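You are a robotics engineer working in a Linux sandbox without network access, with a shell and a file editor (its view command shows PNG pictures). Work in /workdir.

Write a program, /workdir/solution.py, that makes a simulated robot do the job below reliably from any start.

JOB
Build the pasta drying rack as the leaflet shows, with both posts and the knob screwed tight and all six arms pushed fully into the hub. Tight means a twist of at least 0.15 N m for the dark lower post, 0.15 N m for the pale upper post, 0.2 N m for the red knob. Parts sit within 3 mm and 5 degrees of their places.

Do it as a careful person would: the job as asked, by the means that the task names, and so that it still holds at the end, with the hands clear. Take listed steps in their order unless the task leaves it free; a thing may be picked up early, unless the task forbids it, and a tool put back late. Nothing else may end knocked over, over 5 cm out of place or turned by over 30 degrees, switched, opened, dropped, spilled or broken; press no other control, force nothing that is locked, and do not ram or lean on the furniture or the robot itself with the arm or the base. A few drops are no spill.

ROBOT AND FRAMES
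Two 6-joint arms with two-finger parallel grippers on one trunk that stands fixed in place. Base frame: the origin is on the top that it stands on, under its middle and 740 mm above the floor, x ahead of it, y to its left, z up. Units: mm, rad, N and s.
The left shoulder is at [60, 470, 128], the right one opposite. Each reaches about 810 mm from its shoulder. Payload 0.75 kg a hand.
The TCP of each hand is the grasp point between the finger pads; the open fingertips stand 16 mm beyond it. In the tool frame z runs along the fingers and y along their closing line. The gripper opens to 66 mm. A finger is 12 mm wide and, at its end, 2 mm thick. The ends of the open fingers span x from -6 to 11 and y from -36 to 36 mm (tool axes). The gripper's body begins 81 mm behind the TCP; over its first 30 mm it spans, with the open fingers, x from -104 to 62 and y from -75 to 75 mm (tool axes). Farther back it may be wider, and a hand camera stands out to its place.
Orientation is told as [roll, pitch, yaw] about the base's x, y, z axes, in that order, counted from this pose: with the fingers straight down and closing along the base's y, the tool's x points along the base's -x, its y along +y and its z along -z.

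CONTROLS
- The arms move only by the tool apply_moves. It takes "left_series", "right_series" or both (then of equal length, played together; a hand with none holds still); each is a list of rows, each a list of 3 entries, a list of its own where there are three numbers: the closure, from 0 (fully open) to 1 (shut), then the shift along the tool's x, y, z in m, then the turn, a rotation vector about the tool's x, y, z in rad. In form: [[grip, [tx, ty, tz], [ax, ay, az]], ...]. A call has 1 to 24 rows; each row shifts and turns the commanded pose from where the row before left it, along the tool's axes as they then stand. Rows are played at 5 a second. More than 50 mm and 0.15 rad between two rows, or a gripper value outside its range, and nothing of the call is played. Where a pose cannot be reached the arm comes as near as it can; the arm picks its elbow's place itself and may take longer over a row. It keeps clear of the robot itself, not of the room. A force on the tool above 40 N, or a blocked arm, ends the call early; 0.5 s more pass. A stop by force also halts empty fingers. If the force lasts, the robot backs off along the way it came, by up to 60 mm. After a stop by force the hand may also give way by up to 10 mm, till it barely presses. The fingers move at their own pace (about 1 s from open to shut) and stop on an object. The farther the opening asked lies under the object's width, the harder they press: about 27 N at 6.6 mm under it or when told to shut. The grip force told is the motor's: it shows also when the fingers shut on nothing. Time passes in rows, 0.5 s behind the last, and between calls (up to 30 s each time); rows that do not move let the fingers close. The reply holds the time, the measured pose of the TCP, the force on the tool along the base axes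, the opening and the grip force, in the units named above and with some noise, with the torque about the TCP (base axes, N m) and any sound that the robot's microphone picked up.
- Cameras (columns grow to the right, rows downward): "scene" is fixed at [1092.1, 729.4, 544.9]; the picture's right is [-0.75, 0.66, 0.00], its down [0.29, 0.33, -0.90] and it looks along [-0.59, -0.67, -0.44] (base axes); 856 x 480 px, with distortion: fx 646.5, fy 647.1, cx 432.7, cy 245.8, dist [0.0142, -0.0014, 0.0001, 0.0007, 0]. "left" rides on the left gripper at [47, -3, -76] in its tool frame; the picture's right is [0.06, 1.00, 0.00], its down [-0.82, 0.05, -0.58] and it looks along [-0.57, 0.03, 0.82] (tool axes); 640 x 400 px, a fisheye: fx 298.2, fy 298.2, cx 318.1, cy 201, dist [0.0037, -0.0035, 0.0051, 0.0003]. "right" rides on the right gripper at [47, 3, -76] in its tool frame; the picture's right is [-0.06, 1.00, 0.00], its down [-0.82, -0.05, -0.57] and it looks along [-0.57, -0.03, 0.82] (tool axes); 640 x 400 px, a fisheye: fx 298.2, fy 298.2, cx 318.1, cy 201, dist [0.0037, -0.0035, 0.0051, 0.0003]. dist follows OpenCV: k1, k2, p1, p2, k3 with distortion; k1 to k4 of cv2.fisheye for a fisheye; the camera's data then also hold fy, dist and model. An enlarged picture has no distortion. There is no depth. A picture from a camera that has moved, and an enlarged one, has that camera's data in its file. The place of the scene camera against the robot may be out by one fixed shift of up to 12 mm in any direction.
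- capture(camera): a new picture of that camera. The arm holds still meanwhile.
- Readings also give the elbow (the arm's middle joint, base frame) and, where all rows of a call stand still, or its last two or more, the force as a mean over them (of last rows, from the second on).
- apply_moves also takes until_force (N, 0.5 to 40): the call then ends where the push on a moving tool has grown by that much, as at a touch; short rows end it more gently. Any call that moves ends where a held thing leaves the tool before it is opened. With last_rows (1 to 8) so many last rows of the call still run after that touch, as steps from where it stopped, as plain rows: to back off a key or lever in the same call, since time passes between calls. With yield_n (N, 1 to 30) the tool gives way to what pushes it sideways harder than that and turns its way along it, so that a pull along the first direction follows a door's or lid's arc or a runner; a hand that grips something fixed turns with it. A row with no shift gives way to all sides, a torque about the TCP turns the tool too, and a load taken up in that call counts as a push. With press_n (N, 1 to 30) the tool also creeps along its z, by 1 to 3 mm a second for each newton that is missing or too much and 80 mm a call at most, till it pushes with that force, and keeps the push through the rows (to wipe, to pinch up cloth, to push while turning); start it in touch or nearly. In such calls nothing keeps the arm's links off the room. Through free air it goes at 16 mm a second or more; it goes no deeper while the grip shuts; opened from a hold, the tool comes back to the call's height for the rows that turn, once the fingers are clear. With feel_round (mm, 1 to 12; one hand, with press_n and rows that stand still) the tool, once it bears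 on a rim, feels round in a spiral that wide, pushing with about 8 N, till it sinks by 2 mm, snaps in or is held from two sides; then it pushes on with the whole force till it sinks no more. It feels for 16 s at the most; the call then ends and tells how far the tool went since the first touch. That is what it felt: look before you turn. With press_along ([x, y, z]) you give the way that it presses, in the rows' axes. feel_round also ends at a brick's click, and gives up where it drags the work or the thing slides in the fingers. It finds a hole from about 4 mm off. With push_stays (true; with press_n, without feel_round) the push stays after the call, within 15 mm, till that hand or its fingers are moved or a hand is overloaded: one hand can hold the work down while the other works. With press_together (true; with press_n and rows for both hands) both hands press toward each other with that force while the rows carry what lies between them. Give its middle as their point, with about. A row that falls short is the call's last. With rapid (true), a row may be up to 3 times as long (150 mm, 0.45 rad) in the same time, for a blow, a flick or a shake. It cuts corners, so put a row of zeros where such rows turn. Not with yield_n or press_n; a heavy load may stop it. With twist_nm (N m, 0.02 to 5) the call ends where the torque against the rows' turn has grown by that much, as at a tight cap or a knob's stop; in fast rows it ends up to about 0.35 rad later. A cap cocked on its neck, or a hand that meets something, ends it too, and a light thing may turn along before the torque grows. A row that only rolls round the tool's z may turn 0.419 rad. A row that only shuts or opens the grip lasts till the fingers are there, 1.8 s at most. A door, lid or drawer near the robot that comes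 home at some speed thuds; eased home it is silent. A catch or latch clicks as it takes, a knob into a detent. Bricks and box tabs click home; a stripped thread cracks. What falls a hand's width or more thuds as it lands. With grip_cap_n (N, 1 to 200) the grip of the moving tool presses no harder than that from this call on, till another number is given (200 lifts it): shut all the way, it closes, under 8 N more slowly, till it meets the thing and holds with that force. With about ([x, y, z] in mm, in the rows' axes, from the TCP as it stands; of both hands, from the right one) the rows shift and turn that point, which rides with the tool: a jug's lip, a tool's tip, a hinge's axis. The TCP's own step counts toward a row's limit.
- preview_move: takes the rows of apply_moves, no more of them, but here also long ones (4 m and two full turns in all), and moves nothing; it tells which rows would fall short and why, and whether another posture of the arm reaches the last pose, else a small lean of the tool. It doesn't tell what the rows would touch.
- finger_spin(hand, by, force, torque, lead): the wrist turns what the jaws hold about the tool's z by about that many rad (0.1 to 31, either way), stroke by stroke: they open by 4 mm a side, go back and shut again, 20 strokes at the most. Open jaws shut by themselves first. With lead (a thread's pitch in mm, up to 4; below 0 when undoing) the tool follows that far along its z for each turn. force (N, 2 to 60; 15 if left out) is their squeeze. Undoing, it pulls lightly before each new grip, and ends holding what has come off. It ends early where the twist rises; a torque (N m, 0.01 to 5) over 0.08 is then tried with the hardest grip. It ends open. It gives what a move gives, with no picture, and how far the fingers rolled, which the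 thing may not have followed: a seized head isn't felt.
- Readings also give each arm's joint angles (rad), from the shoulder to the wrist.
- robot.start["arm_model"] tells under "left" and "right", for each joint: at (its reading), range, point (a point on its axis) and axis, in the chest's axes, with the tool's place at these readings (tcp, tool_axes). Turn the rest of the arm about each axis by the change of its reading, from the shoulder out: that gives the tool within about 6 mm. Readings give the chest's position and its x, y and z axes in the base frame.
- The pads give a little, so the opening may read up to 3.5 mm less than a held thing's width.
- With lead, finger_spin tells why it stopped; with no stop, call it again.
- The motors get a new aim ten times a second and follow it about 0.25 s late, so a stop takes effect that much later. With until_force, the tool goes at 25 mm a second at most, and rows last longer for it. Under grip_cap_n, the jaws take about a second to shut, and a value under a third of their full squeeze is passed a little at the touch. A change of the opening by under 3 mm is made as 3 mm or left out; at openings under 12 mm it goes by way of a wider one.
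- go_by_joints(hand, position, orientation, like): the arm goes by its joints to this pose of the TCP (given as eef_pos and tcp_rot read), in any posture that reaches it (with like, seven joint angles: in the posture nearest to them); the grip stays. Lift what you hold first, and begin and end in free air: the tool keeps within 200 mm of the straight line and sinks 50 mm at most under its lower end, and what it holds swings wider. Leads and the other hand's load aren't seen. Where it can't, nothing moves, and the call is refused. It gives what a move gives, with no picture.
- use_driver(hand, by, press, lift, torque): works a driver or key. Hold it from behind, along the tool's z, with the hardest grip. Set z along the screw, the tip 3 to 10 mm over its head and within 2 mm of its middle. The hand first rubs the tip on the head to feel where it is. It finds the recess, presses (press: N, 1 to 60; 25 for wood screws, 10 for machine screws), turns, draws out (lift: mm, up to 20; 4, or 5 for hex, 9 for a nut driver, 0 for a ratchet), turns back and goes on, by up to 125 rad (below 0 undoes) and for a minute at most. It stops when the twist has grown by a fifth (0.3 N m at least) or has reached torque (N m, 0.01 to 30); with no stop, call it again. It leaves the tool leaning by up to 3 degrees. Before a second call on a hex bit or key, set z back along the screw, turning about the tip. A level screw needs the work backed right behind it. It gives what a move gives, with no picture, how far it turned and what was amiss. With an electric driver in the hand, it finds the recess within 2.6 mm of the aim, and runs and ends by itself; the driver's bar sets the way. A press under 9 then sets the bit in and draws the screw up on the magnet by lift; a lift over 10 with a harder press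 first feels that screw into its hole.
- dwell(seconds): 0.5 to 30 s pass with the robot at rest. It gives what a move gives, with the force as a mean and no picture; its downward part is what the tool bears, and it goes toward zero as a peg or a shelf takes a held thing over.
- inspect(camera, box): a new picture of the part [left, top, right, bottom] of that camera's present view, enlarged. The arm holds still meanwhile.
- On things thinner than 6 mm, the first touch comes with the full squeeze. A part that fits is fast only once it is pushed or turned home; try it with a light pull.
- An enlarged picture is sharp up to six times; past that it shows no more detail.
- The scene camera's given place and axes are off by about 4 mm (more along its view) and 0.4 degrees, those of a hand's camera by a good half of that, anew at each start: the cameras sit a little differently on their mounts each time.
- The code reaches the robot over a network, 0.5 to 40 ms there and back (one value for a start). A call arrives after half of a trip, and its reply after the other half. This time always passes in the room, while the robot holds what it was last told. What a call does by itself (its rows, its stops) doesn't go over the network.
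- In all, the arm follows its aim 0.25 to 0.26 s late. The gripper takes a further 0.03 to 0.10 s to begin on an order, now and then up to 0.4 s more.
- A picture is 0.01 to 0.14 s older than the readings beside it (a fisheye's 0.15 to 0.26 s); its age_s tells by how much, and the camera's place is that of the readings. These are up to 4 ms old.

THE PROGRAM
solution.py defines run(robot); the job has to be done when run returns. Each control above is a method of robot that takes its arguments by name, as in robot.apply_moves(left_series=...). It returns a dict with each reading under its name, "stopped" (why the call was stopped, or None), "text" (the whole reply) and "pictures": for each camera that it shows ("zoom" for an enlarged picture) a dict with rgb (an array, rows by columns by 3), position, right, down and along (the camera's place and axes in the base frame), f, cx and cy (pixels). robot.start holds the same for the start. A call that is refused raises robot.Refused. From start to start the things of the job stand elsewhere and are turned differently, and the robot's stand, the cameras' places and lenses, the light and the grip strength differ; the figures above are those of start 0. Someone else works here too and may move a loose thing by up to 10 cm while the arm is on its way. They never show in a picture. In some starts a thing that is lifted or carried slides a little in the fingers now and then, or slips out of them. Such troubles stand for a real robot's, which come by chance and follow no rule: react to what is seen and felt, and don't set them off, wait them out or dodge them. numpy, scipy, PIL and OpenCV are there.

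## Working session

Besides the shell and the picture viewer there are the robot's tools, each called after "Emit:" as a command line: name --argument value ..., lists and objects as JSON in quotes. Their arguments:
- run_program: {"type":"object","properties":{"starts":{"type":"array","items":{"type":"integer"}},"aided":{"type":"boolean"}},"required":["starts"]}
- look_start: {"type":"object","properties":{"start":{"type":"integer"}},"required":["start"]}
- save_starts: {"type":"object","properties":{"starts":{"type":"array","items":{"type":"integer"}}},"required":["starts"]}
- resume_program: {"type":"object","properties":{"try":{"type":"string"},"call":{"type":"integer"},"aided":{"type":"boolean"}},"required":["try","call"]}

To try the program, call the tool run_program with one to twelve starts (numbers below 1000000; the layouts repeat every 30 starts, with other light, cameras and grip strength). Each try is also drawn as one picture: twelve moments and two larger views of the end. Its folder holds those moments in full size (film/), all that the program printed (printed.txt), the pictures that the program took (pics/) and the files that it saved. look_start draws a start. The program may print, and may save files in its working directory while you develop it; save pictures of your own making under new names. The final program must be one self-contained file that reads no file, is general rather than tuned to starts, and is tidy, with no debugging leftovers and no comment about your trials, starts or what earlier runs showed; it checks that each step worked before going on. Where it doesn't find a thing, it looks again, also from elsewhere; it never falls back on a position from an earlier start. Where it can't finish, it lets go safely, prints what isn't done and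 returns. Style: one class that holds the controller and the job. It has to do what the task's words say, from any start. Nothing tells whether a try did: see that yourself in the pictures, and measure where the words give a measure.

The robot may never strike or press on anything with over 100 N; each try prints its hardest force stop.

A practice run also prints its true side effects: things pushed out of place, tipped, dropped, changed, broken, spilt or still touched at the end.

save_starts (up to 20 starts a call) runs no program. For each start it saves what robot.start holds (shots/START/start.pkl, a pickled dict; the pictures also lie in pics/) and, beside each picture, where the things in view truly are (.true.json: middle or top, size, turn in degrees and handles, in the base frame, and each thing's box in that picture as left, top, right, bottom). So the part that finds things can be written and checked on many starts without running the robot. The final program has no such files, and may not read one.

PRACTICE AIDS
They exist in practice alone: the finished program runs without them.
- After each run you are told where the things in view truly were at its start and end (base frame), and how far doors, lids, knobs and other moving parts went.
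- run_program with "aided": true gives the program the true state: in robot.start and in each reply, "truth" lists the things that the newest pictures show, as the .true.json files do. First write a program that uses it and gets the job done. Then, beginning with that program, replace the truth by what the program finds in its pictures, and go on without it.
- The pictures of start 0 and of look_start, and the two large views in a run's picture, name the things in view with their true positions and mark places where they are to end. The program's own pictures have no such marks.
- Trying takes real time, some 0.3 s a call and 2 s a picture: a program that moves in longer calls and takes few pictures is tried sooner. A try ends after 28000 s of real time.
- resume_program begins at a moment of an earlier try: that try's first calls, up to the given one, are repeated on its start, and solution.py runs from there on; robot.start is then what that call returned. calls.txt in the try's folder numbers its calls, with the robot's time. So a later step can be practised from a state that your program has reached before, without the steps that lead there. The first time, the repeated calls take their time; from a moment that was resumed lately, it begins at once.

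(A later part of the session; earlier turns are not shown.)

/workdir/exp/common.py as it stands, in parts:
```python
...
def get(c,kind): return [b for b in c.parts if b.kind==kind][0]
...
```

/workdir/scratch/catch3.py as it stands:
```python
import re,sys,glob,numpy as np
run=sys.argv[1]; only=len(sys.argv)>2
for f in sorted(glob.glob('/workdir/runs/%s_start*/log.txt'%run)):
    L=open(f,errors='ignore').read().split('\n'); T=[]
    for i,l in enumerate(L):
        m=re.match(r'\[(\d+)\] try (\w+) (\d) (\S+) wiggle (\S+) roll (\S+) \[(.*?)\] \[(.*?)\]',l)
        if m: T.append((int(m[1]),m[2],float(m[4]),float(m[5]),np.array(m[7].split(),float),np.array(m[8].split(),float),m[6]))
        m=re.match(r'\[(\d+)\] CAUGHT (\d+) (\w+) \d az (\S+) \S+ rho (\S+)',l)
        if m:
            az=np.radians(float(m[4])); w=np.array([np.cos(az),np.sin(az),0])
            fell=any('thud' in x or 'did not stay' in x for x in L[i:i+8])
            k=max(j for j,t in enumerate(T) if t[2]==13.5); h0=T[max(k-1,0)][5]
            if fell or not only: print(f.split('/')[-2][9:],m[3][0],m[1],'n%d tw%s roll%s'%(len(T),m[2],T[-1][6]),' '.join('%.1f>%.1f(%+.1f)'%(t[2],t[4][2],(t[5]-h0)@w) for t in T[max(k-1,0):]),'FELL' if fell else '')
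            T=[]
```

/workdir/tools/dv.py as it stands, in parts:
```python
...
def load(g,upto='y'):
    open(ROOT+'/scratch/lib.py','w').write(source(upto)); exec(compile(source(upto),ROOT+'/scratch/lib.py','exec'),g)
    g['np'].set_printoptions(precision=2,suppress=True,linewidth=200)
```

```bash
cd /workdir; python3 scratch/catch3.py 027 | cut -c1-100 | awk '{f=($NF=="FELL"); print}' | head -70; grep -n -A32 "def insert" runs/026_start16/solution.py | head -50
```

```text
1 l 594 n3 tw0 roll0 5.5>5.2(+0.0) 13.5>7.2(-1.9) 1.7>6.4(+0.5) 
1 r 644 n3 tw0 roll0 5.5>7.5(+0.0) 13.5>7.1(-0.2) 1.6>7.0(+1.2) 
1 l 767 n3 tw0 roll0 5.5>6.1(+0.0) 13.5>6.2(-4.0) 0.7>6.8(+0.6) 
1 r 820 n3 tw0 roll0 5.5>5.3(+0.0) 13.5>6.5(-2.1) 1.0>6.5(+1.2) 
1 l 989 n3 tw0 roll0 5.5>4.7(+0.0) 13.5>6.2(-3.1) 0.7>5.9(+0.9) 
1 r 1039 n4 tw0 roll0 5.5>6.5(+0.0) 13.5>6.4(-1.5) 0.9>6.5(+0.3) 
10 l 577 n3 tw0 roll0 5.5>4.5(+0.0) 13.5>6.6(-3.9) 1.1>6.8(+0.5) 
10 r 624 n3 tw0 roll0 5.5>4.5(+0.0) 13.5>6.7(-2.9) 1.2>6.8(+0.1) 
10 l 763 n4 tw0 roll0 5.5>5.5(+0.0) 13.5>6.2(-3.7) 0.8>6.3(+0.5) 
10 r 811 n3 tw0 roll0 5.5>4.7(+0.0) 13.5>6.0(-0.8) 0.5>7.1(+0.5) 
10 l 956 n3 tw0 roll0 5.5>5.5(+0.0) 13.5>6.2(-4.0) 0.7>6.3(+0.3) 
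10 r 1016 n4 tw0 roll0 5.5>5.4(+0.0) 13.5>6.9(-0.8) 1.4>7.2(+0.6) 
13 l 663 n3 tw0 roll0 5.5>4.4(+0.0) 13.5>6.6(-3.2) 1.1>6.6(-0.0) 
13 r 711 n3 tw0 roll0 5.5>5.3(+0.0) 13.5>6.6(-2.5) 1.1>6.9(+1.1) 
14 l 611 n4 tw0 roll0 5.5>6.1(+0.0) 13.5>6.2(-3.6) 0.7>6.5(+0.9) 
14 r 661 n3 tw0 roll27 5.5>5.1(+0.0) 13.5>13.8(-0.1) 8.7>14.7(+2.9) 
14 l 800 n3 tw0 roll0 5.5>5.0(+0.0) 13.5>6.2(-6.3) 0.8>6.5(-0.1) 
14 r 847 n3 tw0 roll0 5.5>4.9(+0.0) 13.5>6.0(-0.2) 0.5>6.1(+0.6) 
14 l 1022 n3 tw0 roll0 5.5>4.9(+0.0) 13.5>6.4(-4.4) 0.9>6.3(+0.5) 
14 r 1068 n4 tw0 roll0 5.5>5.8(+0.0) 13.5>6.5(-1.6) 1.0>6.3(+0.7) FELL
14 r 1127 n3 tw0 roll0 5.5>4.8(+0.0) 13.5>6.3(-1.1) 0.8>6.3(+0.6) 
17 l 646 n3 tw0 roll0 5.5>5.5(+0.0) 13.5>6.9(-3.7) 1.4>7.2(+0.1) 
17 r 698 n3 tw0 roll0 5.5>4.6(+0.0) 13.5>5.5(-3.7) -0.0>5.4(+0.3) 
17 l 841 n3 tw0 roll0 5.5>3.9(+0.0) 13.5>7.6(-3.3) 2.1>7.1(-0.4) 
17 r 893 n3 tw0 roll0 5.5>3.9(+0.0) 13.5>5.7(-1.9) 0.2>5.5(-0.1) 
17 l 1098 n3 tw0 roll0 5.5>4.8(+0.0) 13.5>7.1(-3.0) 1.6>7.5(+0.7) 
17 r 1149 n3 tw0 roll0 5.5>4.1(+0.0) 13.5>5.7(-1.7) 0.2>5.8(+0.5) 
19 l 590 n3 tw0 roll0 5.5>4.8(+0.0) 13.5>6.5(-4.7) 1.0>6.7(+0.9) 
19 r 633 n3 tw0 roll0 5.5>5.6(+0.0) 13.5>6.1(-0.4) 0.6>6.6(+0.6) 
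19 l 843 n3 tw0 roll-27 5.5>5.8(+0.0) 13.5>14.9(-0.1) 9.9>15.2(+4.1) 
19 r 894 n3 tw0 roll27 5.5>3.3(+0.0) 13.5>13.9(-0.0) 10.8>16.2(+1.8) 
19 l 1031 n3 tw0 roll0 5.5>5.3(+0.0) 13.5>7.0(-4.6) 1.5>7.4(+0.5) FELL
2 l 511 n3 tw0 roll0 5.5>4.0(+0.0) 13.5>6.3(-5.0) 0.8>6.3(+0.1) 
2 r 565 n4 tw0 roll0 5.5>5.9(+0.0) 13.5>5.7(-1.5) 0.2>5.6(+0.1) 
2 l 702 n3 tw0 roll0 5.5>3.7(+0.0) 13.5>4.8(-5.0) -0.7>6.4(+0.6) 
2 r 748 n3 tw0 roll0 5.5>4.9(+0.0) 13.5>6.7(-1.6) 1.2>6.5(+0.1) 
2 l 891 n3 tw0 roll0 5.5>6.0(+0.0) 13.5>6.3(-4.6) 0.8>6.4(+0.3) 
2 r 937 n3 tw0 roll0 5.5>6.1(+0.0) 13.5>6.4(-2.7) 0.9>6.4(+0.5) 
3 l 733 n3 tw0 roll0 5.5>4.7(+0.0) 13.5>6.6(-6.0) 1.1>7.0(+0.4) 
3 r 789 n4 tw0 roll0 5.5>5.0(+0.0) 13.5>6.6(-0.5) 1.1>6.6(+0.6) 
3 l 963 n7 tw0 roll0 5.5>5.0(+0.0) 13.5>6.7(-4.7) 1.1>6.9(+0.4) 
3 r 1007 n3 tw0 roll0 5.5>5.8(+0.0) 13.5>6.7(-2.2) 1.2>6.8(+0.3) 
3 l 1151 n3 tw0 roll0 5.5>5.2(+0.0) 13.5>6.5(-5.2) 1.0>6.8(-0.1) 
3 r 1321 n23 tw1 roll27 1.7>3.9(+0.0) 13.5>13.8(-0.1) 8.9>14.4(+2.2) 
5 l 744 n3 tw0 roll0 5.5>5.8(+0.0) 13.5>6.3(-3.3) 0.8>4.8(+0.0) FELL
5 l 803 n4 tw0 roll-27 5.5>5.7(+0.0) 13.5>14.7(-0.1) 10.4>16.1(+3.2) 
5 r 853 n3 tw0 roll0 5.5>6.2(+0.0) 13.5>6.5(-4.9) 1.0>6.5(-0.5) 
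5 l 987 n4 tw0 roll0 5.5>6.1(+0.0) 13.5>5.9(-4.6) 0.4>6.5(+1.8) 
5 r 1041 n4 tw0 roll0 5.5>6.8(+0.0) 13.5>6.4(-1.7) 0.9>6.7(+0.5) 
5 l 1179 n3 tw0 roll0 5.5>6.3(+0.0) 13.5>6.0(-3.7) 0.5>6.4(+1.1) 
5 r 1232 n3 tw0 roll0 5.5>4.4(+0.0) 13.5>6.6(-1.4) 1.1>7.0(+0.7) 
8 l 617 n3 tw0 roll0 5.5>5.3(+0.0) 13.5>7.1(-3.2) 1.6>6.9(-0.5) 
8 r 665 n3 tw0 roll0 5.5>5.9(+0.0) 13.5>8.2(-3.0) 2.7>7.2(+0.4) 
8 l 794 n3 tw0 roll0 5.5>5.7(+0.0) 13.5>7.1(-3.9) 1.6>7.2(+0.1) 
8 r 846 n4 tw0 roll0 5.5>6.0(+0.0) 13.5>6.3(-1.5) 0.8>5.6(+0.8) FELL
8 r 924 n3 tw0 roll9 5.5>4.8(+0.0) 13.5>5.9(-1.9) 0.4>5.9(+0.7) 
8 l 1099 n3 tw0 roll0 5.5>6.6(+0.0) 13.5>7.1(-3.2) 1.6>7.6(+0.8) 
9 l 675 n4 tw0 roll0 5.5>6.6(+0.0) 13.5>6.6(-4.2) 1.1>7.0(+0.9) 
9 r 722 n3 tw0 roll0 5.5>3.8(+0.0) 13.5>6.3(-1.9) 0.8>6.7(+0.7) 
9 l 859 n3 tw0 roll0 5.5>5.6(+0.0) 13.5>6.5(-4.1) 1.0>6.5(+0.8) 
9 r 912 n4 tw0 roll0 5.5>5.5(+0.0) 13.5>6.5(-0.7) 1.0>6.9(+0.3) 
9 l 1054 n3 tw0 roll0 5.5>5.8(+0.0) 13.5>6.7(-4.3) 1.1>6.5(-0.0) 
9 r 1099 n4 tw0 roll0 5.5>6.6(+0.0) 13.5>6.7(-0.7) 1.2>6.9(+0.8) 
2143:    def insert(self, arm, hole):
2144-        """Puts a wooden arm into a hole till its tight part holds it. One that finds no hold is twisted and tried again."""
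2145-        self.watch_hub([], (), 3.0)
2146-        if not arm.load:
2147-            self.fetch_dowel(arm, hole)
2148-        roll = self.present(arm, hole)
2149-        self.twisted = roll
2150-        for _ in range(16):
2151-            rest = self.hub.at[:3, 3]
2152-            if self.try_depth(arm, hole, 13.5, roll) < 9.3:
2153-                say('CAUGHT', arm.name, hole, 'az %.0f' % np.degrees(azimuth(self.hole_way(hole))), 'twist %.0f' % np.degrees(self.twisted), 'rho %.0f' % np.degrees(np.arcsin(arm.joints.at[2, 1])))
2154-                break
2155-            roll, rest = self.twist(arm, hole, roll), self.hub.at[:3, 3]
2156-            if self.try_depth(arm, hole, 7, roll) > 11.5:
2157-                say('CAUGHT LATE', arm.name, hole, 'twist %.0f' % np.degrees(self.twisted))
2158-                break
2159-            self.try_depth(arm, hole, 3.5, roll)
2160-        else:
2161-            say('NEVER CAUGHT')
2162-        way = self.hole_way(hole)
2163-        self.lower(arm, shifted(arm.joints.at, 0.8 * way * (way @ (rest - self.hub.at[:3, 3]))), 3.0)
2164-        self.leave_in_hole(arm, hole)
2165-        if not self.is_filled(hole, [arm]):
2166-            raise RuntimeError("a wooden arm did not stay in its hole")
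2167-        self.park(arm)
2168-
2169-    def leave_in_hole(self, arm, hole):
2170-        self.spokes[hole] = arm.load
2171-        self.release(arm, 34, self.hub)
2172-        self.slide(arm, backed(arm.joints.at, 35), 8.0)
2173-
2174-    def press_inward(self, tools, way):
2175-        """The left hand pushes against the way and the right one along it, harder step by step and then less again.
```

```bash
cd /workdir
grep -a -v -E "look|File|~~|self\.|raise|return" runs/028_start45/log.txt | sed -n '/DONE dark/,$p' | cut -c1-170 | head -75
```

```text
[168] DONE dark 0.23 [([393.0, -61.0, 81.0], 106.0, 0, [24.0, 137.0])] None
[173] grasp pale ('left', np.float64(1.4), np.int64(24), np.float64(36.0), 75, array([-39.5 ,  -0.  ,  18.39]), array([-0.24,  0.  , -0.97]))
[193] witness 1 [-138.04 -154.63   74.48]
[212] hover [  0.4   -0.37 140.06] [0.34 0.04]
[216] down [ -0.39  -0.16 129.99] [-0.02 -0.02] [-4.4  4.3 -0.3]
[221] sits True 5.74 [-0.24 -0.08] [-0.15 -0.05]
[224] stroke right 22 8.00
[235] held True [ 5.8 -2.9 14.4] [388.22  -2.98  36.57]
[242]   end [-0.25  0.77 -5.01] T [ 0.06 -0.27  0.09] F [-16.3 -23.1 -14. ] 26.20
[247]   end [ 0.01  0.42 -3.02] T [ 0.39 -0.34  0.13] F [-14.  -21.7 -12.8] 27.00
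[259]   end [-0.57 -0.02  1.48] T [-0.23  0.21  0.05] F [ 7.  10.8 13.7] 28.40
[263] gap 3 4.23 [393.24 -62.71  -0.11] [-0.19 -0.24] [-0.12 -0.12]
[268]   end [-0.42  1.21 -2.25] T [0.23 0.02 0.12] F [-0.7 -2.3  0.1] 27.00
[272]   end [-0.44  1.3  -2.32] T [-0.07  0.29 -0.07] F [4.6 8.7 7.6] 27.30
[277]   end [-0.83  0.97  4.79] T [-0.31  0.36 -0.01] F [10.6 16.3 16.7] 28.40
[281] gap 3 2.61 [393.41 -62.56  -0.12] [-0.21 -0.27] [-0.05 -0.24]
[287]   end [-0.81  1.68 -2.78] T [0.04 0.2  0.04] F [ 8.2 12.4 11.5] 27.00
[292]   end [-1.59  1.41  0.97] T [ 0.51 -0.31  0.15] F [-15.1 -19.8  -9.9] 28.40
[300]   end [-1.1   1.28  0.54] T [-0.17  0.39  0.04] F [12.4 17.4 13.8] 28.40
[304] gap 3 1.13 [393.64 -62.86  -0.08] [-0.19 -0.28] [-0.02 -0.23]
[308]   end [-3.62  3.4  -6.06] T [ 0.27 -0.2   0.59] F [-16.8 -22.8 -13.3] 25.90
[313]   STOP stopped in row 6 (right hand): the held thing left the tool; the commanded pose is now the measured one
[313]   end [-1.92  0.23  4.62] T [ 0.3  -0.13 -0.01] F [-1.3 -2.8  0. ] 0.00
[313] TROUBLE add_to_rack the fingers have lost the part that they were turning Traceback (most recent call last):
RuntimeError: the fingers have lost the part that they were turning

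[321] sits True 0.89 [-0.22 -0.18] [-0.02 -0.39]
[321] stroke right 45 0.00
[333] held True [ 7.1 -3.8 13.8] [397.12   1.12  36.92]
[340]   STOP stopped in row 19 (right hand): the held thing left the tool; the commanded pose is now the measured one
[340]   end [ 3.08 -3.63  0.52] T [ 0.33 -0.19  0.06] F [ -7.9 -10.7  -6.6] 0.00
[340] TROUBLE add_to_rack the fingers have lost the part that they were turning Traceback (most recent call last):
RuntimeError: the fingers have lost the part that they were turning

[347] sits True 0.87 [-0.15 -0.09] [-0.06 -0.39]
[347] stroke right 46 0.00
[359] held True [-3.2  4.4  9.8] [387.13   8.46  37.11]
[368]   STOP stopped in row 22 (right hand): the held thing left the tool; the commanded pose is now the measured one
[368]   end [-6.67  9.79  5.03] T [-0.43  0.15 -0.02] F [13.9 21.5 14.9] 0.00
[368] TROUBLE add_to_rack the fingers have lost the part that they were turning 
[372] TROUBLE add_to_rack the left arm was stopped on its way 
[379] sits True 0.80 [-0.18 -0.13] [-0.03 -0.33]
[379] stroke right 46 0.00
[394] held True [ 0.8  3.3 16.7] [381.66  13.9   37.13]
[403]   end [-5.61  4.15  0.16] T [ 0.29 -0.13  0.27] F [-3.6 -0.4 -2.2] 21.90
[414]   STOP stopped in row 15 (right hand): the held thing left the tool; the commanded pose is now the measured one
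[414]   end [-16.28  12.71   5.82] T [-0.2   0.02 -0.05] F [ 6.  17.1  6.7] 0.00
[414] TROUBLE add_to_rack the fingers have lost the part that they were turning 
[422] sits True 0.81 [-0.21 -0.14] [-0.05 -0.37]
[422] stroke right 46 0.00
[433] held True [-8.7 10.5  8. ] [368.59  17.5   36.8 ]
[444]   STOP stopped in row 18 (right hand): the held thing left the tool; the commanded pose is now the measured one
[444]   end [-9.64  7.61 11.28] T [-0.19  0.01 -0.06] F [-4.4 -5.1 -4.9] 0.00
[444] TROUBLE add_to_rack the fingers have lost the part that they were turning 
[452] END hub ([428.0, -303.0, 23.0], 78.0, 0) |  low []
[452] real 1602.68
```

```bash
cd /workdir; for p in "34 344" "43 310" "30 331"; do set -- $p; echo == $p; grep -a -B9 -A14 "^\[$2\] TROUBLE" runs/028_start$1/log.txt | grep -a -v -E "~~|\^\^" | cut -c1-170; done
```

```text
== 34 344
[320]   end [ 2.24  1.49 -5.26] T [-0.31 -0.15  0.09] F [-7.7  6.3 -1. ] 25.30
[324]   end [ 2.12  1.4  -5.15] T [-0.25 -0.17  0.32] F [-20.4  15.2  -8.6] 25.50
[328]   look 0.3s foot-[[0/0]/[0/0]][ 0.2 -0.2 -0. ] dark-[[0/0]/[0/0]][ 0.2 -0.2 -0. ] pale+[[122/155]/[131/131]][ 0.2 -0.2 -0.6] tool 1.4 0.0
[328] gap 2 -0.26 [437.16  39.08  -0.54] [-0.12  0.02] [-0.11 -0.02]
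[330]   end [ 1.5  -0.32 -3.25] T [0.36 0.29 0.02] F [11.1 -6.   9.7] 25.80
[335]   end [ 8.17  6.71 -8.05] T [-0.26 -0.36  0.35] F [-14.5  12.7  -7. ] 24.60
[339]   look 0.2s foot-[[0/0]/[0/0]][ 3.  -1.6 -0. ] dark-[[0/0]/[0/0]][ 3.  -1.6  0. ] pale+[[169/175]/[130/132]][ 3.  -1.6  0.5] tool 2.5 0.0
[339] gap 2 0.24 [440.15  37.49  -0.54] [-0.11  0.01] [-0.   -0.14]
[342] explore left 2 0.3s
[344] TROUBLE add_to_rack the left arm was stopped on its way Traceback (most recent call last):
  File "solution.py", line 2477, in persist
    return step(*arguments)
  File "solution.py", line 2076, in add_to_rack
    self.screw_tight(body)
  File "solution.py", line 2071, in screw_tight
    self.park(arm)
  File "solution.py", line 1375, in park
    self.travel(arm, self.home(arm))
  File "solution.py", line 1367, in travel
    raise RuntimeError(f"the {arm.name} arm was stopped on its way")
RuntimeError: the left arm was stopped on its way
== 43 310
[286]   end [0.05 0.6  0.13] T [ 0.36  0.19 -0.09] F [13.4 -8.6 12.6] 28.10
[289]   end [-1.47 -1.74 -4.06] T [-0.21 -0.2   0.46] F [-16.8   7.9  -6.7] 25.60
[293]   look 0.3s foot+[[33/35]/[0/0]][-0.2  0.3 -0. ] dark-[[6/8]/[0/0]][-0.1  0.3  0. ] pale+[[171/185]/[127/129]][-0.1  0.3 -0.8] tool 0.7 0.0
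[293] gap 2 0.91 [437.45  88.7   -0.17] [-0.06  0.18] [-0.1   0.04]
[296]   end [ 0.46  0.09 -6.81] T [ 0.21 -0.02  0.36] F [-2.2  0.5  0.1] 25.20
[300]   end [ 0.16 -0.52 -7.3 ] T [0.4  0.3  0.04] F [12.9 -9.4  9.5] 25.20
[304]   look 0.3s foot+[[30/32]/[0/0]][-0.  -0.3 -0. ] dark-[[7/9]/[0/0]][-0.  -0.3 -0. ] pale+[[176/186]/[121/123]][-0.  -0.2 -0.1] tool 0.9 0.0
[304] gap 2 0.84 [437.44  88.37  -0.19] [-0.04  0.23] [-0.13  0.07]
[307] explore left 2 0.3s
[310] TROUBLE add_to_rack the left arm was stopped on its way Traceback (most recent call last):
  File "solution.py", line 2477, in persist
    return step(*arguments)
  File "solution.py", line 2076, in add_to_rack
    self.screw_tight(body)
  File "solution.py", line 2071, in screw_tight
    self.park(arm)
  File "solution.py", line 1375, in park
    self.travel(arm, self.home(arm))
  File "solution.py", line 1367, in travel
    raise RuntimeError(f"the {arm.name} arm was stopped on its way")
RuntimeError: the left arm was stopped on its way
== 30 331
[312]   look 0.1s arm+[[0/0]/[116/122]/[98/101]][-0.1  0.   0. ] tool 0.0 0.0
[312]   look 0.3s arm+[[0/0]/[123/124]/[102/104]][-0.1  0.  -0. ] tool 0.0 0.0
[312]   look 0.1s arm+[[0/0]/[123/123]/[109/111]][-0. -0.  0.] tool 0.0 0.0
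[313]   look 0.1s hub+[[167/246]][-0.  0. -0.] tool 0.0 0.0
[313] grasp hub ('right', np.float64(1.2), np.int64(30), np.float64(54.0), 45, array([-20.69,  -0.  ,  34.69]), array([ 0.71, -0.  , -0.71]))
[315]   look 0.1s hub-[[193/434]][0. 0. 0.] tool 0.0 0.0
[317]   look 0.2s hub+[[101/152]/[191/254]][-0.6  0.4 -0.1] tool 0.1 0.6
[325]   look 0.1s hub+[[270/421]][ 0.1  0.2 -0. ] tool 0.0 0.4
[331]   STOP stopped in row 9 (right hand): the held thing left the tool; the commanded pose is now the measured one
[331] TROUBLE add_to_rack the right arm was stopped Traceback (most recent call last):
  File "solution.py", line 2477, in persist
    return step(*arguments)
  File "solution.py", line 2074, in add_to_rack
    self.mount(body)
  File "solution.py", line 1979, in mount
    self.set_on_stud(holder or self.fetch(body, [self.foot.at @ goals for goals in seat_poses(body.kind)]))
  File "solution.py", line 1786, in fetch
    if self.take(body, grasp):
  File "solution.py", line 1736, in take
    self.slide(arm, lifted(arm.joints.at, 25), 5.0)
```

```bash
cd /workdir; python3 - <<'E'
import pickle,numpy as np
np.set_printoptions(precision=2,suppress=True,linewidth=220)
for s,n in ((34,344),(43,310),(45,372)):
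    R={d['n']:d for d in pickle.load(open(f'runs/028_start{s}/log.pkl','rb'))}
    for j in range(n-2,n+1):
        d=R[j]
        if 'q' in d and d['call']!='inspect': print(s,j,d['call'],len(d['kw'].get('left_series',[])),'aim',d['aim'][0],'q',d['q'][0],'j3',d['left_joint angles'][2],d['left_ft_force'],[l[:150] for l in d['text'].split('\n') if 'reach' in l or 'row' in l][:2])
E
```

```text
34 342 apply_moves 0 aim [-1.08  0.73  0.61  0.69  1.63 -1.34] q [-1.09  0.78  0.56  0.69  1.66 -1.33] j3 0.0 [1.0, -3.1, 2.4] []
34 343 apply_moves 24 aim [-0.81 -0.07  1.01  0.83  1.4  -1.12] q [-0.89  0.44  0.02  0.89  1.81 -0.86] j3 0.0 [-2.8, 1.8, -8.9] []
34 344 go_by_joints 0 aim [-0.81 -0.07  1.01  0.83  1.4  -1.12] q [-0.88  0.43  0.04  0.89  1.8  -0.85] j3 0.0 [1.0, 0.5, -5.6] []
43 308 apply_moves 24 aim [-0.29 -1.12  1.95 -0.75  1.1   0.19] q [-0.32 -1.17  1.96 -0.72  1.08  0.15] j3 0.0 [-2.5, 2.0, 1.8] []
43 309 apply_moves 17 aim [ 0.26 -0.51  1.98 -0.04  1.5   0.27] q [-0.41 -1.09  1.96 -0.47  1.07  0.04] j3 0.0 [-3.7, 0.9, 3.6] ["left hand out of reach, approached as far as the arm can: row 2 (row 2: the arm can't take that pose from this posture; short by 17.0 mm and 0.052 rad"]
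43 310 go_by_joints 0 aim [ 0.26 -0.51  1.98 -0.04  1.5   0.27] q [-0.43 -1.09  1.96 -0.44  1.07  0.04] j3 0.0 [-0.2, 1.4, -8.6] []
45 370 dwell 0 aim [-0.82  0.71  1.37 -0.58  0.92 -1.77] q [-0.8   0.63  1.36 -0.6   0.91 -1.78] j3 0.0 [3.0, -3.1, 0.1] []
45 371 apply_moves 24 aim [ 0.23 -0.49  1.99 -0.03  1.51  0.25] q [ 0.43 -0.54  2.03 -0.18  1.51  0.39] j3 0.0 [8.7, 1.6, 4.2] []
45 372 go_by_joints 0 aim [ 0.23 -0.49  1.99 -0.03  1.51  0.25] q [ 0.41 -0.5   2.03 -0.17  1.52  0.39] j3 0.0 [-3.7, 0.2, -5.1] []
```

```bash
cd /workdir; grep -a -v -E "File|~~|self\.|raise|return|\^\^" runs/028_start42/log.txt | awk -F'[][]' '$2>=95 && $2<=200' | cut -c1-200 | grep -v "arm+" | head -60
```

```text
[99]   look 0.1s dark+[[83/127]][ 2.   1.4 -1.5] tool 0.0 0.6
[99] grasp dark ('right', np.float64(1.0), np.int64(29), np.float64(53.0), 65, array([-51.38,   0.  ,  25.36]), array([-0.22,  0.  , -0.98]))
[101]   look 0.1s dark-[[81/230]][0. 0. 0.] tool 0.0 0.1
[103]   look 0.2s dark+[[45/127]/[82/125]][ 0.7  3.5 -0.3] tool 0.0 0.4
[108]   look 0.1s dark-[[65/212]][0. 0. 0.] tool 0.0 0.1
[110]   look 0.2s dark+[[59/164]/[90/133]][1.  5.6 2.1] tool 0.1 0.9
[116]   look 0.2s dark+[[89/186]/[98/150]][-0.4 -0.7  0.9] tool 0.0 0.5
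[119] witness 1 [-135.58   98.72  141.85]
[122]   look 1.4s dark-[[76/209]/[9/99]/[13/90]][-1.   0.4  0.5] foot+[[3/4]/[145/209]/[205/225]][0.1 0.5 0. ] tool 1.8 1.1
[125]   look 1.4s dark-[[75/207]/[9/98]/[14/90]][-0.1 -0.1 -0.1] foot+[[3/5]/[142/210]/[201/220]][-0.   0.1  0. ] tool 0.2 0.2
[128]   look 0.8s dark-[[63/181]/[7/82]/[11/58]][-0.1 -0.  -0.1] foot+[[3/4]/[144/209]/[204/223]][0. 0. 0.] tool 0.2 0.1
[128] TROUBLE add_to_rack the lower post is not seen over its stud Traceback (most recent call last):
[134]   look 0.1s foot+[[207/226]][-0. -0. -0.] tool 0.7 0.6
[136]   look 0.1s dark+[[90/137]/[19/109]][ 53.4  -1.3 -14.3] tool 0.1 0.6
[139] witness 1 [-152.43   67.97  135.3 ]
[142]   look 0.7s dark-[[39/133]/[21/139]/[25/134]][-1.4 -0.4 -1.7] foot+[[27/41]/[145/205]/[198/217]][0.2 0.3 0. ] tool 1.3 1.8
[145]   look 0.8s dark-[[77/136]/[15/133]/[22/137]][-0.1  0.  -0.3] foot+[[28/42]/[145/207]/[200/221]][ 0.1 -0.   0. ] tool 0.2 0.3
[148]   look 0.8s dark-[[47/123]/[22/129]/[18/133]][-0.   0.  -0.1] foot+[[28/41]/[149/207]/[201/222]][ 0. -0.  0.] tool 0.2 0.1
[148] TROUBLE add_to_rack the lower post is not seen over its stud Traceback (most recent call last):
[154]   look 0.1s foot+[[212/230]][-0. -0. -0.] tool 0.6 1.3
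[156]   look 0.2s dark+[[147/202]/[15/110]][ 2.4 -3.3 -5.3] tool 0.1 0.6
[159] witness 1 [-152.48   68.91  136.65]
[162]   look 0.6s dark-[[76/140]/[13/140]/[19/135]][-0.9 -0.  -0.5] foot+[[8/33]/[153/210]/[204/225]][0.2 0.2 0. ] tool 1.0 0.8
[165]   look 0.5s dark+[[86/142]/[12/130]/[17/135]][-4.1 -0.6  6. ] foot+[[8/31]/[148/210]/[203/225]][-0.2  0.1 -0. ] tool 0.1 1.5
[173]   look 0.4s dark+[[95/143]/[20/139]/[17/136]][ 0.7 -0.4 -0.7] foot+[[1/31]/[154/212]/[198/218]][-0.1 -0.5 -0. ] tool 0.3 0.7
[174] hover [-0.24  0.08 39.88] [-0.18 -0.08]
[178]   look 0.5s dark+[[87/142]/[24/161]/[18/150]][ 0.3 -0.5  0.6] foot+[[1/25]/[138/200]/[192/212]][-0.1 -0.1 -0. ] tool 0.2 0.6
[178] down [-0.18 -0.71 28.73] [-0.44  0.25] [-4.3 -2.6  0. ]
[183]   look 0.6s dark-[[0/230]/[7/223]/[0/167]][ 0.  -0.3 -0. ] foot+[[26/26]/[87/89]/[166/176]][ 0.  -0.3 -0. ] tool 0.3 2.5
[183] sits False 5.60 [0. 0.] [0. 0.]
[183] TROUBLE add_to_rack the lower post did not stay on its stud 
[188]   look 0.1s foot+[[202/222]][-0.1  0.1 -0. ] tool 0.7 1.5
[189]   look 0.2s dark-[[0/167]][ 0.  -0.1 -0. ] foot+[[170/175]][ 0.  -0.1 -0. ] tool 0.0 0.0
[189] sits False 5.60 [0. 0.] [0. 0.]
[192]   look 0.1s tray+[[17/25]/[61/152]/[48/147]][ 0.5  1.1 -0.1] tool 0.0 0.0
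[192]   look 0.1s tray+[[114/114]/[0/0]/[0/0]][ 0.3 -0.2  0. ] tool 0.0 0.0
[192]   look 0.1s pale+[[112/115]/[0/0]/[0/0]][ 0.3 -0.4  0.1] tool 0.1 0.0
[192]   look 0.1s hub+[[0/0]/[139/139]/[192/192]][ 2.9  3.  -0.2] tool 0.1 0.1
[192]   look 0.1s knob+[[59/62]/[0/0]/[0/0]][-1.  -2.1  0.1] tool 0.1 0.0
[192] sought dark True [559.38 -83.27  19.95]
[193]   look 0.1s dark+[[119/175]][-0.5 -3.8 -2. ] tool 0.0 0.0
[193] grasp dark ('right', np.float64(1.9), np.int64(29), np.float64(53.0), 55, array([-46.15,   0.  ,  34.41]), array([-0.59, -0.  , -0.81]))
[195]   look 0.1s dark+[[161/249]][ 0.8 -2.4 -2.6] tool 0.1 3.5
[200]   look 0.1s dark+[[168/240]][-0.4 -0.4 -0.2] tool 0.0 0.1
```

```bash
cd /workdir; grep -a -E "dark" runs/028_start42/log.txt | head -14 | cut -c1-200; grep -a -v "look" runs/028_start42/log.txt | head -12 | cut -c1-160; python3 - <<'E'
import cv2,numpy as np,glob
D='runs/028_start42/'
ims=[cv2.imread(D+'look_%04d.jpg'%n) for n in (99,103,116,122)]
W=1500
ims=[cv2.resize(i,(int(i.shape[1]*330/560),330)) for i in ims]
rows=[np.hstack(ims[:2]),np.hstack(ims[2:3]),ims[3]]
W=max(r.shape[1] for r in rows); cv2.imwrite('scratch/a.png',np.vstack([np.pad(r,((0,0),(0,W-r.shape[1]),(0,0))) for r in rows]))
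E
```

```text
[60]   look 0.1s dark+[[0/0]/[60/65]/[78/105]][ 0.1 -0.2 -0.1] tool 0.0 0.0
[61]   look 0.1s dark+[[91/129]][0.4 1.9 0.4] tool 0.0 0.0
[61] grasp dark ('right', np.float64(1.0), np.int64(29), np.float64(41.0), 65, array([-51.38,  -0.  ,  25.36]), array([-0.22,  0.  , -0.98]))
[63]   look 0.1s dark-[[48/219]][0. 0. 0.] tool 0.0 0.1
[65]   look 0.3s dark+[[45/122]/[88/123]][ 3.8 19.5  6.4] tool 0.2 1.7
[67]   look 0.1s dark+[[94/127]][-0.1 -0.6  0. ] tool 0.0 0.6
[67] grasp dark ('right', np.float64(1.0), np.int64(29), np.float64(53.0), 65, array([-51.38,   0.  ,  25.36]), array([-0.24,  0.  , -0.97]))
[69]   look 0.1s dark-[[82/223]][0. 0. 0.] tool 0.0 0.2
[71]   look 0.2s dark+[[48/129]/[86/124]][0.7 4.7 2.1] tool 0.0 0.3
[75]   look 0.3s dark-[[82/220]][0. 0. 0.] tool 0.0 0.1
[77]   look 0.2s dark+[[56/157]/[87/131]][0.4 2.3 1.7] tool 0.1 1.1
[83]   look 0.2s dark+[[86/124]][-0.2  1.1 -0.5] tool 0.0 0.5
[83] grasp dark ('right', np.float64(1.0), np.int64(29), np.float64(53.0), 65, array([-51.38,   0.  ,  25.36]), array([-0.25,  0.  , -0.97]))
[85]   look 0.1s dark-[[80/223]][0. 0. 0.] tool 0.0 0.1
[0] start 19
[61] grasp dark ('right', np.float64(1.0), np.int64(29), np.float64(41.0), 65, array([-51.38,  -0.  ,  25.36]), array([-0.22,  0.  , -0.98]))
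[67] grasp dark ('right', np.float64(1.0), np.int64(29), np.float64(53.0), 65, array([-51.38,   0.  ,  25.36]), array([-0.24,  0.  , -0.97]))
[83] grasp dark ('right', np.float64(1.0), np.int64(29), np.float64(53.0), 65, array([-51.38,   0.  ,  25.36]), array([-0.25,  0.  , -0.97]))
[99] grasp dark ('right', np.float64(1.0), np.int64(29), np.float64(53.0), 65, array([-51.38,   0.  ,  25.36]), array([-0.22,  0.  , -0.98]))
[119] witness 1 [-135.58   98.72  141.85]
[128] TROUBLE add_to_rack the lower post is not seen over its stud Traceback (most recent call last):
  File "solution.py", line 2477, in persist
    return step(*arguments)
  File "solution.py", line 2074, in add_to_rack
    self.mount(body)
    ~~~~~~~~~~^^^^^^
```

View /workdir/scratch/a.png

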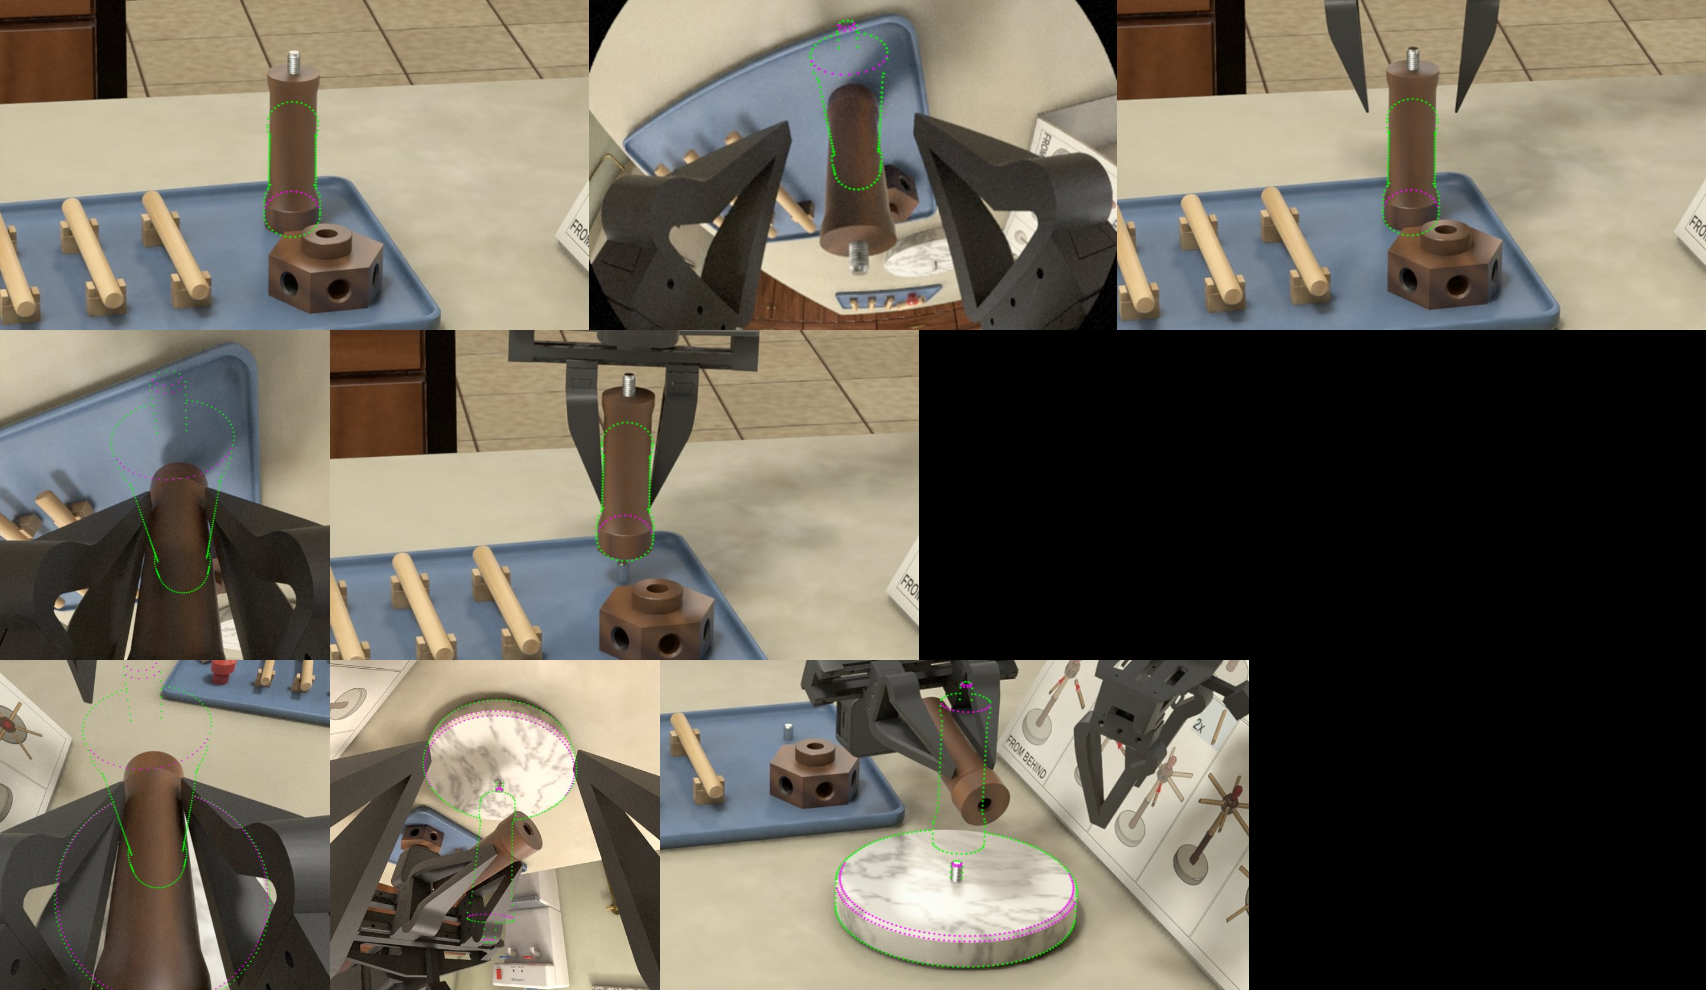

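```bash
cd /workdir; python3 - <<'E'
import pickle,numpy as np
np.set_printoptions(precision=3,suppress=True,linewidth=220)
R={d['n']:d for d in pickle.load(open(f'runs/028_start45/log.pkl','rb'))}
for j in list(range(307,318))+list(range(338,345))+list(range(366,375)):
    d=R[j]
    if d['call']not in('inspect','capture'): print(j,d['call'][:6],'L' if 'left_series' in d['kw'] else '-','R' if 'right_series' in d['kw'] else '-',bool(d['stopped']),'aim-q',d['aim'][0]-d['q'][0],'lead',d['lead'][0][:3],d['left_ft_force'],d['left_eef_pos'])
E
```

```text
307 apply_ - R False aim-q [-0.013  0.009 -0.008  0.007  0.008 -0.008] lead [-0.001 -0.025 -0.005] [2.1, 3.6, 9.8] [391.0, 3.2, 32.6]
308 apply_ - R False aim-q [-0.013  0.009 -0.008  0.007  0.008 -0.008] lead [-0.001 -0.025 -0.005] [2.1, 3.6, 10.2] [391.0, 3.2, 32.7]
309 apply_ - R False aim-q [-0.013  0.009 -0.008  0.006  0.008 -0.007] lead [-0.001 -0.025 -0.005] [1.6, 2.4, 8.7] [390.9, 3.1, 32.6]
310 apply_ - R False aim-q [-0.013  0.009 -0.008  0.006  0.008 -0.007] lead [-0.001 -0.025 -0.005] [1.9, 3.2, 9.5] [390.9, 3.1, 32.6]
311 apply_ - R False aim-q [-0.013  0.009 -0.008  0.006  0.008 -0.007] lead [-0.001 -0.025 -0.005] [1.5, 3.6, 8.5] [390.9, 3.1, 32.6]
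312 apply_ - R False aim-q [-0.013  0.009 -0.008  0.006  0.008 -0.007] lead [-0.001 -0.025 -0.005] [2.9, 3.8, 8.6] [390.9, 3.1, 32.6]
313 apply_ - R True aim-q [-0.014  0.01  -0.008  0.006  0.007 -0.008] lead [-0.001 -0.025 -0.005] [-0.3, 0.4, -0.2] [391.4, 3.3, 33.2]
314 dwell - - False aim-q [-0.014  0.01  -0.008  0.006  0.007 -0.008] lead [-0.001 -0.025 -0.005] [-0.5, 1.9, 0.4] [391.4, 3.3, 33.3]
315 dwell - - False aim-q [-0.014  0.01  -0.008  0.006  0.007 -0.008] lead [-0.001 -0.025 -0.005] [-0.1, 0.6, 0.3] [391.4, 3.3, 33.3]
316 apply_ L - False aim-q [-0.062  0.003 -0.014  0.046  0.008 -0.042] lead [-0.001 -0.025 -0.005] [8.6, 1.5, 4.8] [283.5, 522.8, 256.2]
317 apply_ L - False aim-q [-0.071  0.013 -0.019  0.046  0.002 -0.048] lead [-0.001 -0.025 -0.005] [3.8, -0.3, 2.3] [281.7, 524.8, 255.7]
338 apply_ - R False aim-q [-0.015  0.036 -0.001  0.013  0.004 -0.002] lead [-0.013  0.007 -0.007] [3.5, -2.5, 11.0] [393.5, 3.4, 32.6]
339 apply_ - R False aim-q [-0.015  0.036 -0.002  0.014  0.006 -0.003] lead [-0.013  0.007 -0.007] [2.7, -1.2, 12.0] [393.5, 3.4, 32.6]
340 apply_ - R True aim-q [-0.022  0.039 -0.003  0.01   0.01  -0.004] lead [-0.013  0.007 -0.007] [-1.4, 1.0, 1.3] [398.2, 6.0, 33.4]
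341 dwell - - False aim-q [-0.022  0.039 -0.003  0.01   0.01  -0.004] lead [-0.013  0.007 -0.007] [-0.1, 0.6, -0.2] [398.2, 6.0, 33.4]
342 dwell - - False aim-q [-0.022  0.039 -0.003  0.01   0.01  -0.004] lead [-0.013  0.007 -0.007] [-0.4, 0.0, 0.3] [398.2, 6.0, 33.4]
343 apply_ L - False aim-q [-0.131  0.02  -0.024  0.087  0.005 -0.09 ] lead [-0.013  0.007 -0.007] [8.7, 2.1, 4.9] [281.5, 528.5, 250.4]
344 apply_ L - False aim-q [-0.131  0.033 -0.032  0.087  0.004 -0.094] lead [-0.013  0.007 -0.007] [-0.5, 2.4, 0.7] [279.8, 528.2, 249.3]
366 apply_ - R False aim-q [-0.024  0.064  0.008  0.008 -0.001  0.008] lead [-0.023  0.037 -0.007] [-3.2, 6.4, 9.7] [383.7, 10.5, 32.8]
367 apply_ - R False aim-q [-0.024  0.064  0.008  0.008 -0.001  0.008] lead [-0.023  0.037 -0.007] [-4.0, 6.3, 11.2] [383.7, 10.5, 32.8]
368 apply_ - R True aim-q [-0.028  0.081  0.01   0.026  0.01   0.001] lead [-0.023  0.037 -0.007] [3.3, -3.5, 0.2] [388.0, 7.5, 44.8]
369 dwell - - False aim-q [-0.028  0.081  0.01   0.026  0.009  0.001] lead [-0.023  0.037 -0.007] [3.3, -3.0, 0.0] [387.9, 7.6, 44.8]
370 dwell - - False aim-q [-0.029  0.082  0.01   0.026  0.01   0.001] lead [-0.023  0.037 -0.007] [3.0, -3.1, 0.1] [387.9, 7.7, 44.7]
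371 apply_ L - False aim-q [-0.2    0.041 -0.042  0.148  0.003 -0.142] lead [-0.023  0.037 -0.007] [8.7, 1.6, 4.2] [278.6, 530.1, 244.0]
372 go_by_ - - False aim-q [-0.181  0.006 -0.042  0.137 -0.009 -0.142] lead [-0.023  0.037 -0.007] [-3.7, 0.2, -5.1] [280.4, 528.2, 235.3]
373 dwell - - False aim-q [-0.001 -0.002 -0.007 -0.002 -0.001 -0.001] lead [-0.023  0.037 -0.007] [-3.4, -0.6, -1.2] [280.6, 527.8, 234.8]
374 dwell - - False aim-q [-0.001 -0.002 -0.007 -0.002 -0.001 -0.001] lead [-0.023  0.037 -0.007] [-2.1, -0.5, -1.2] [280.6, 527.7, 234.8]
```

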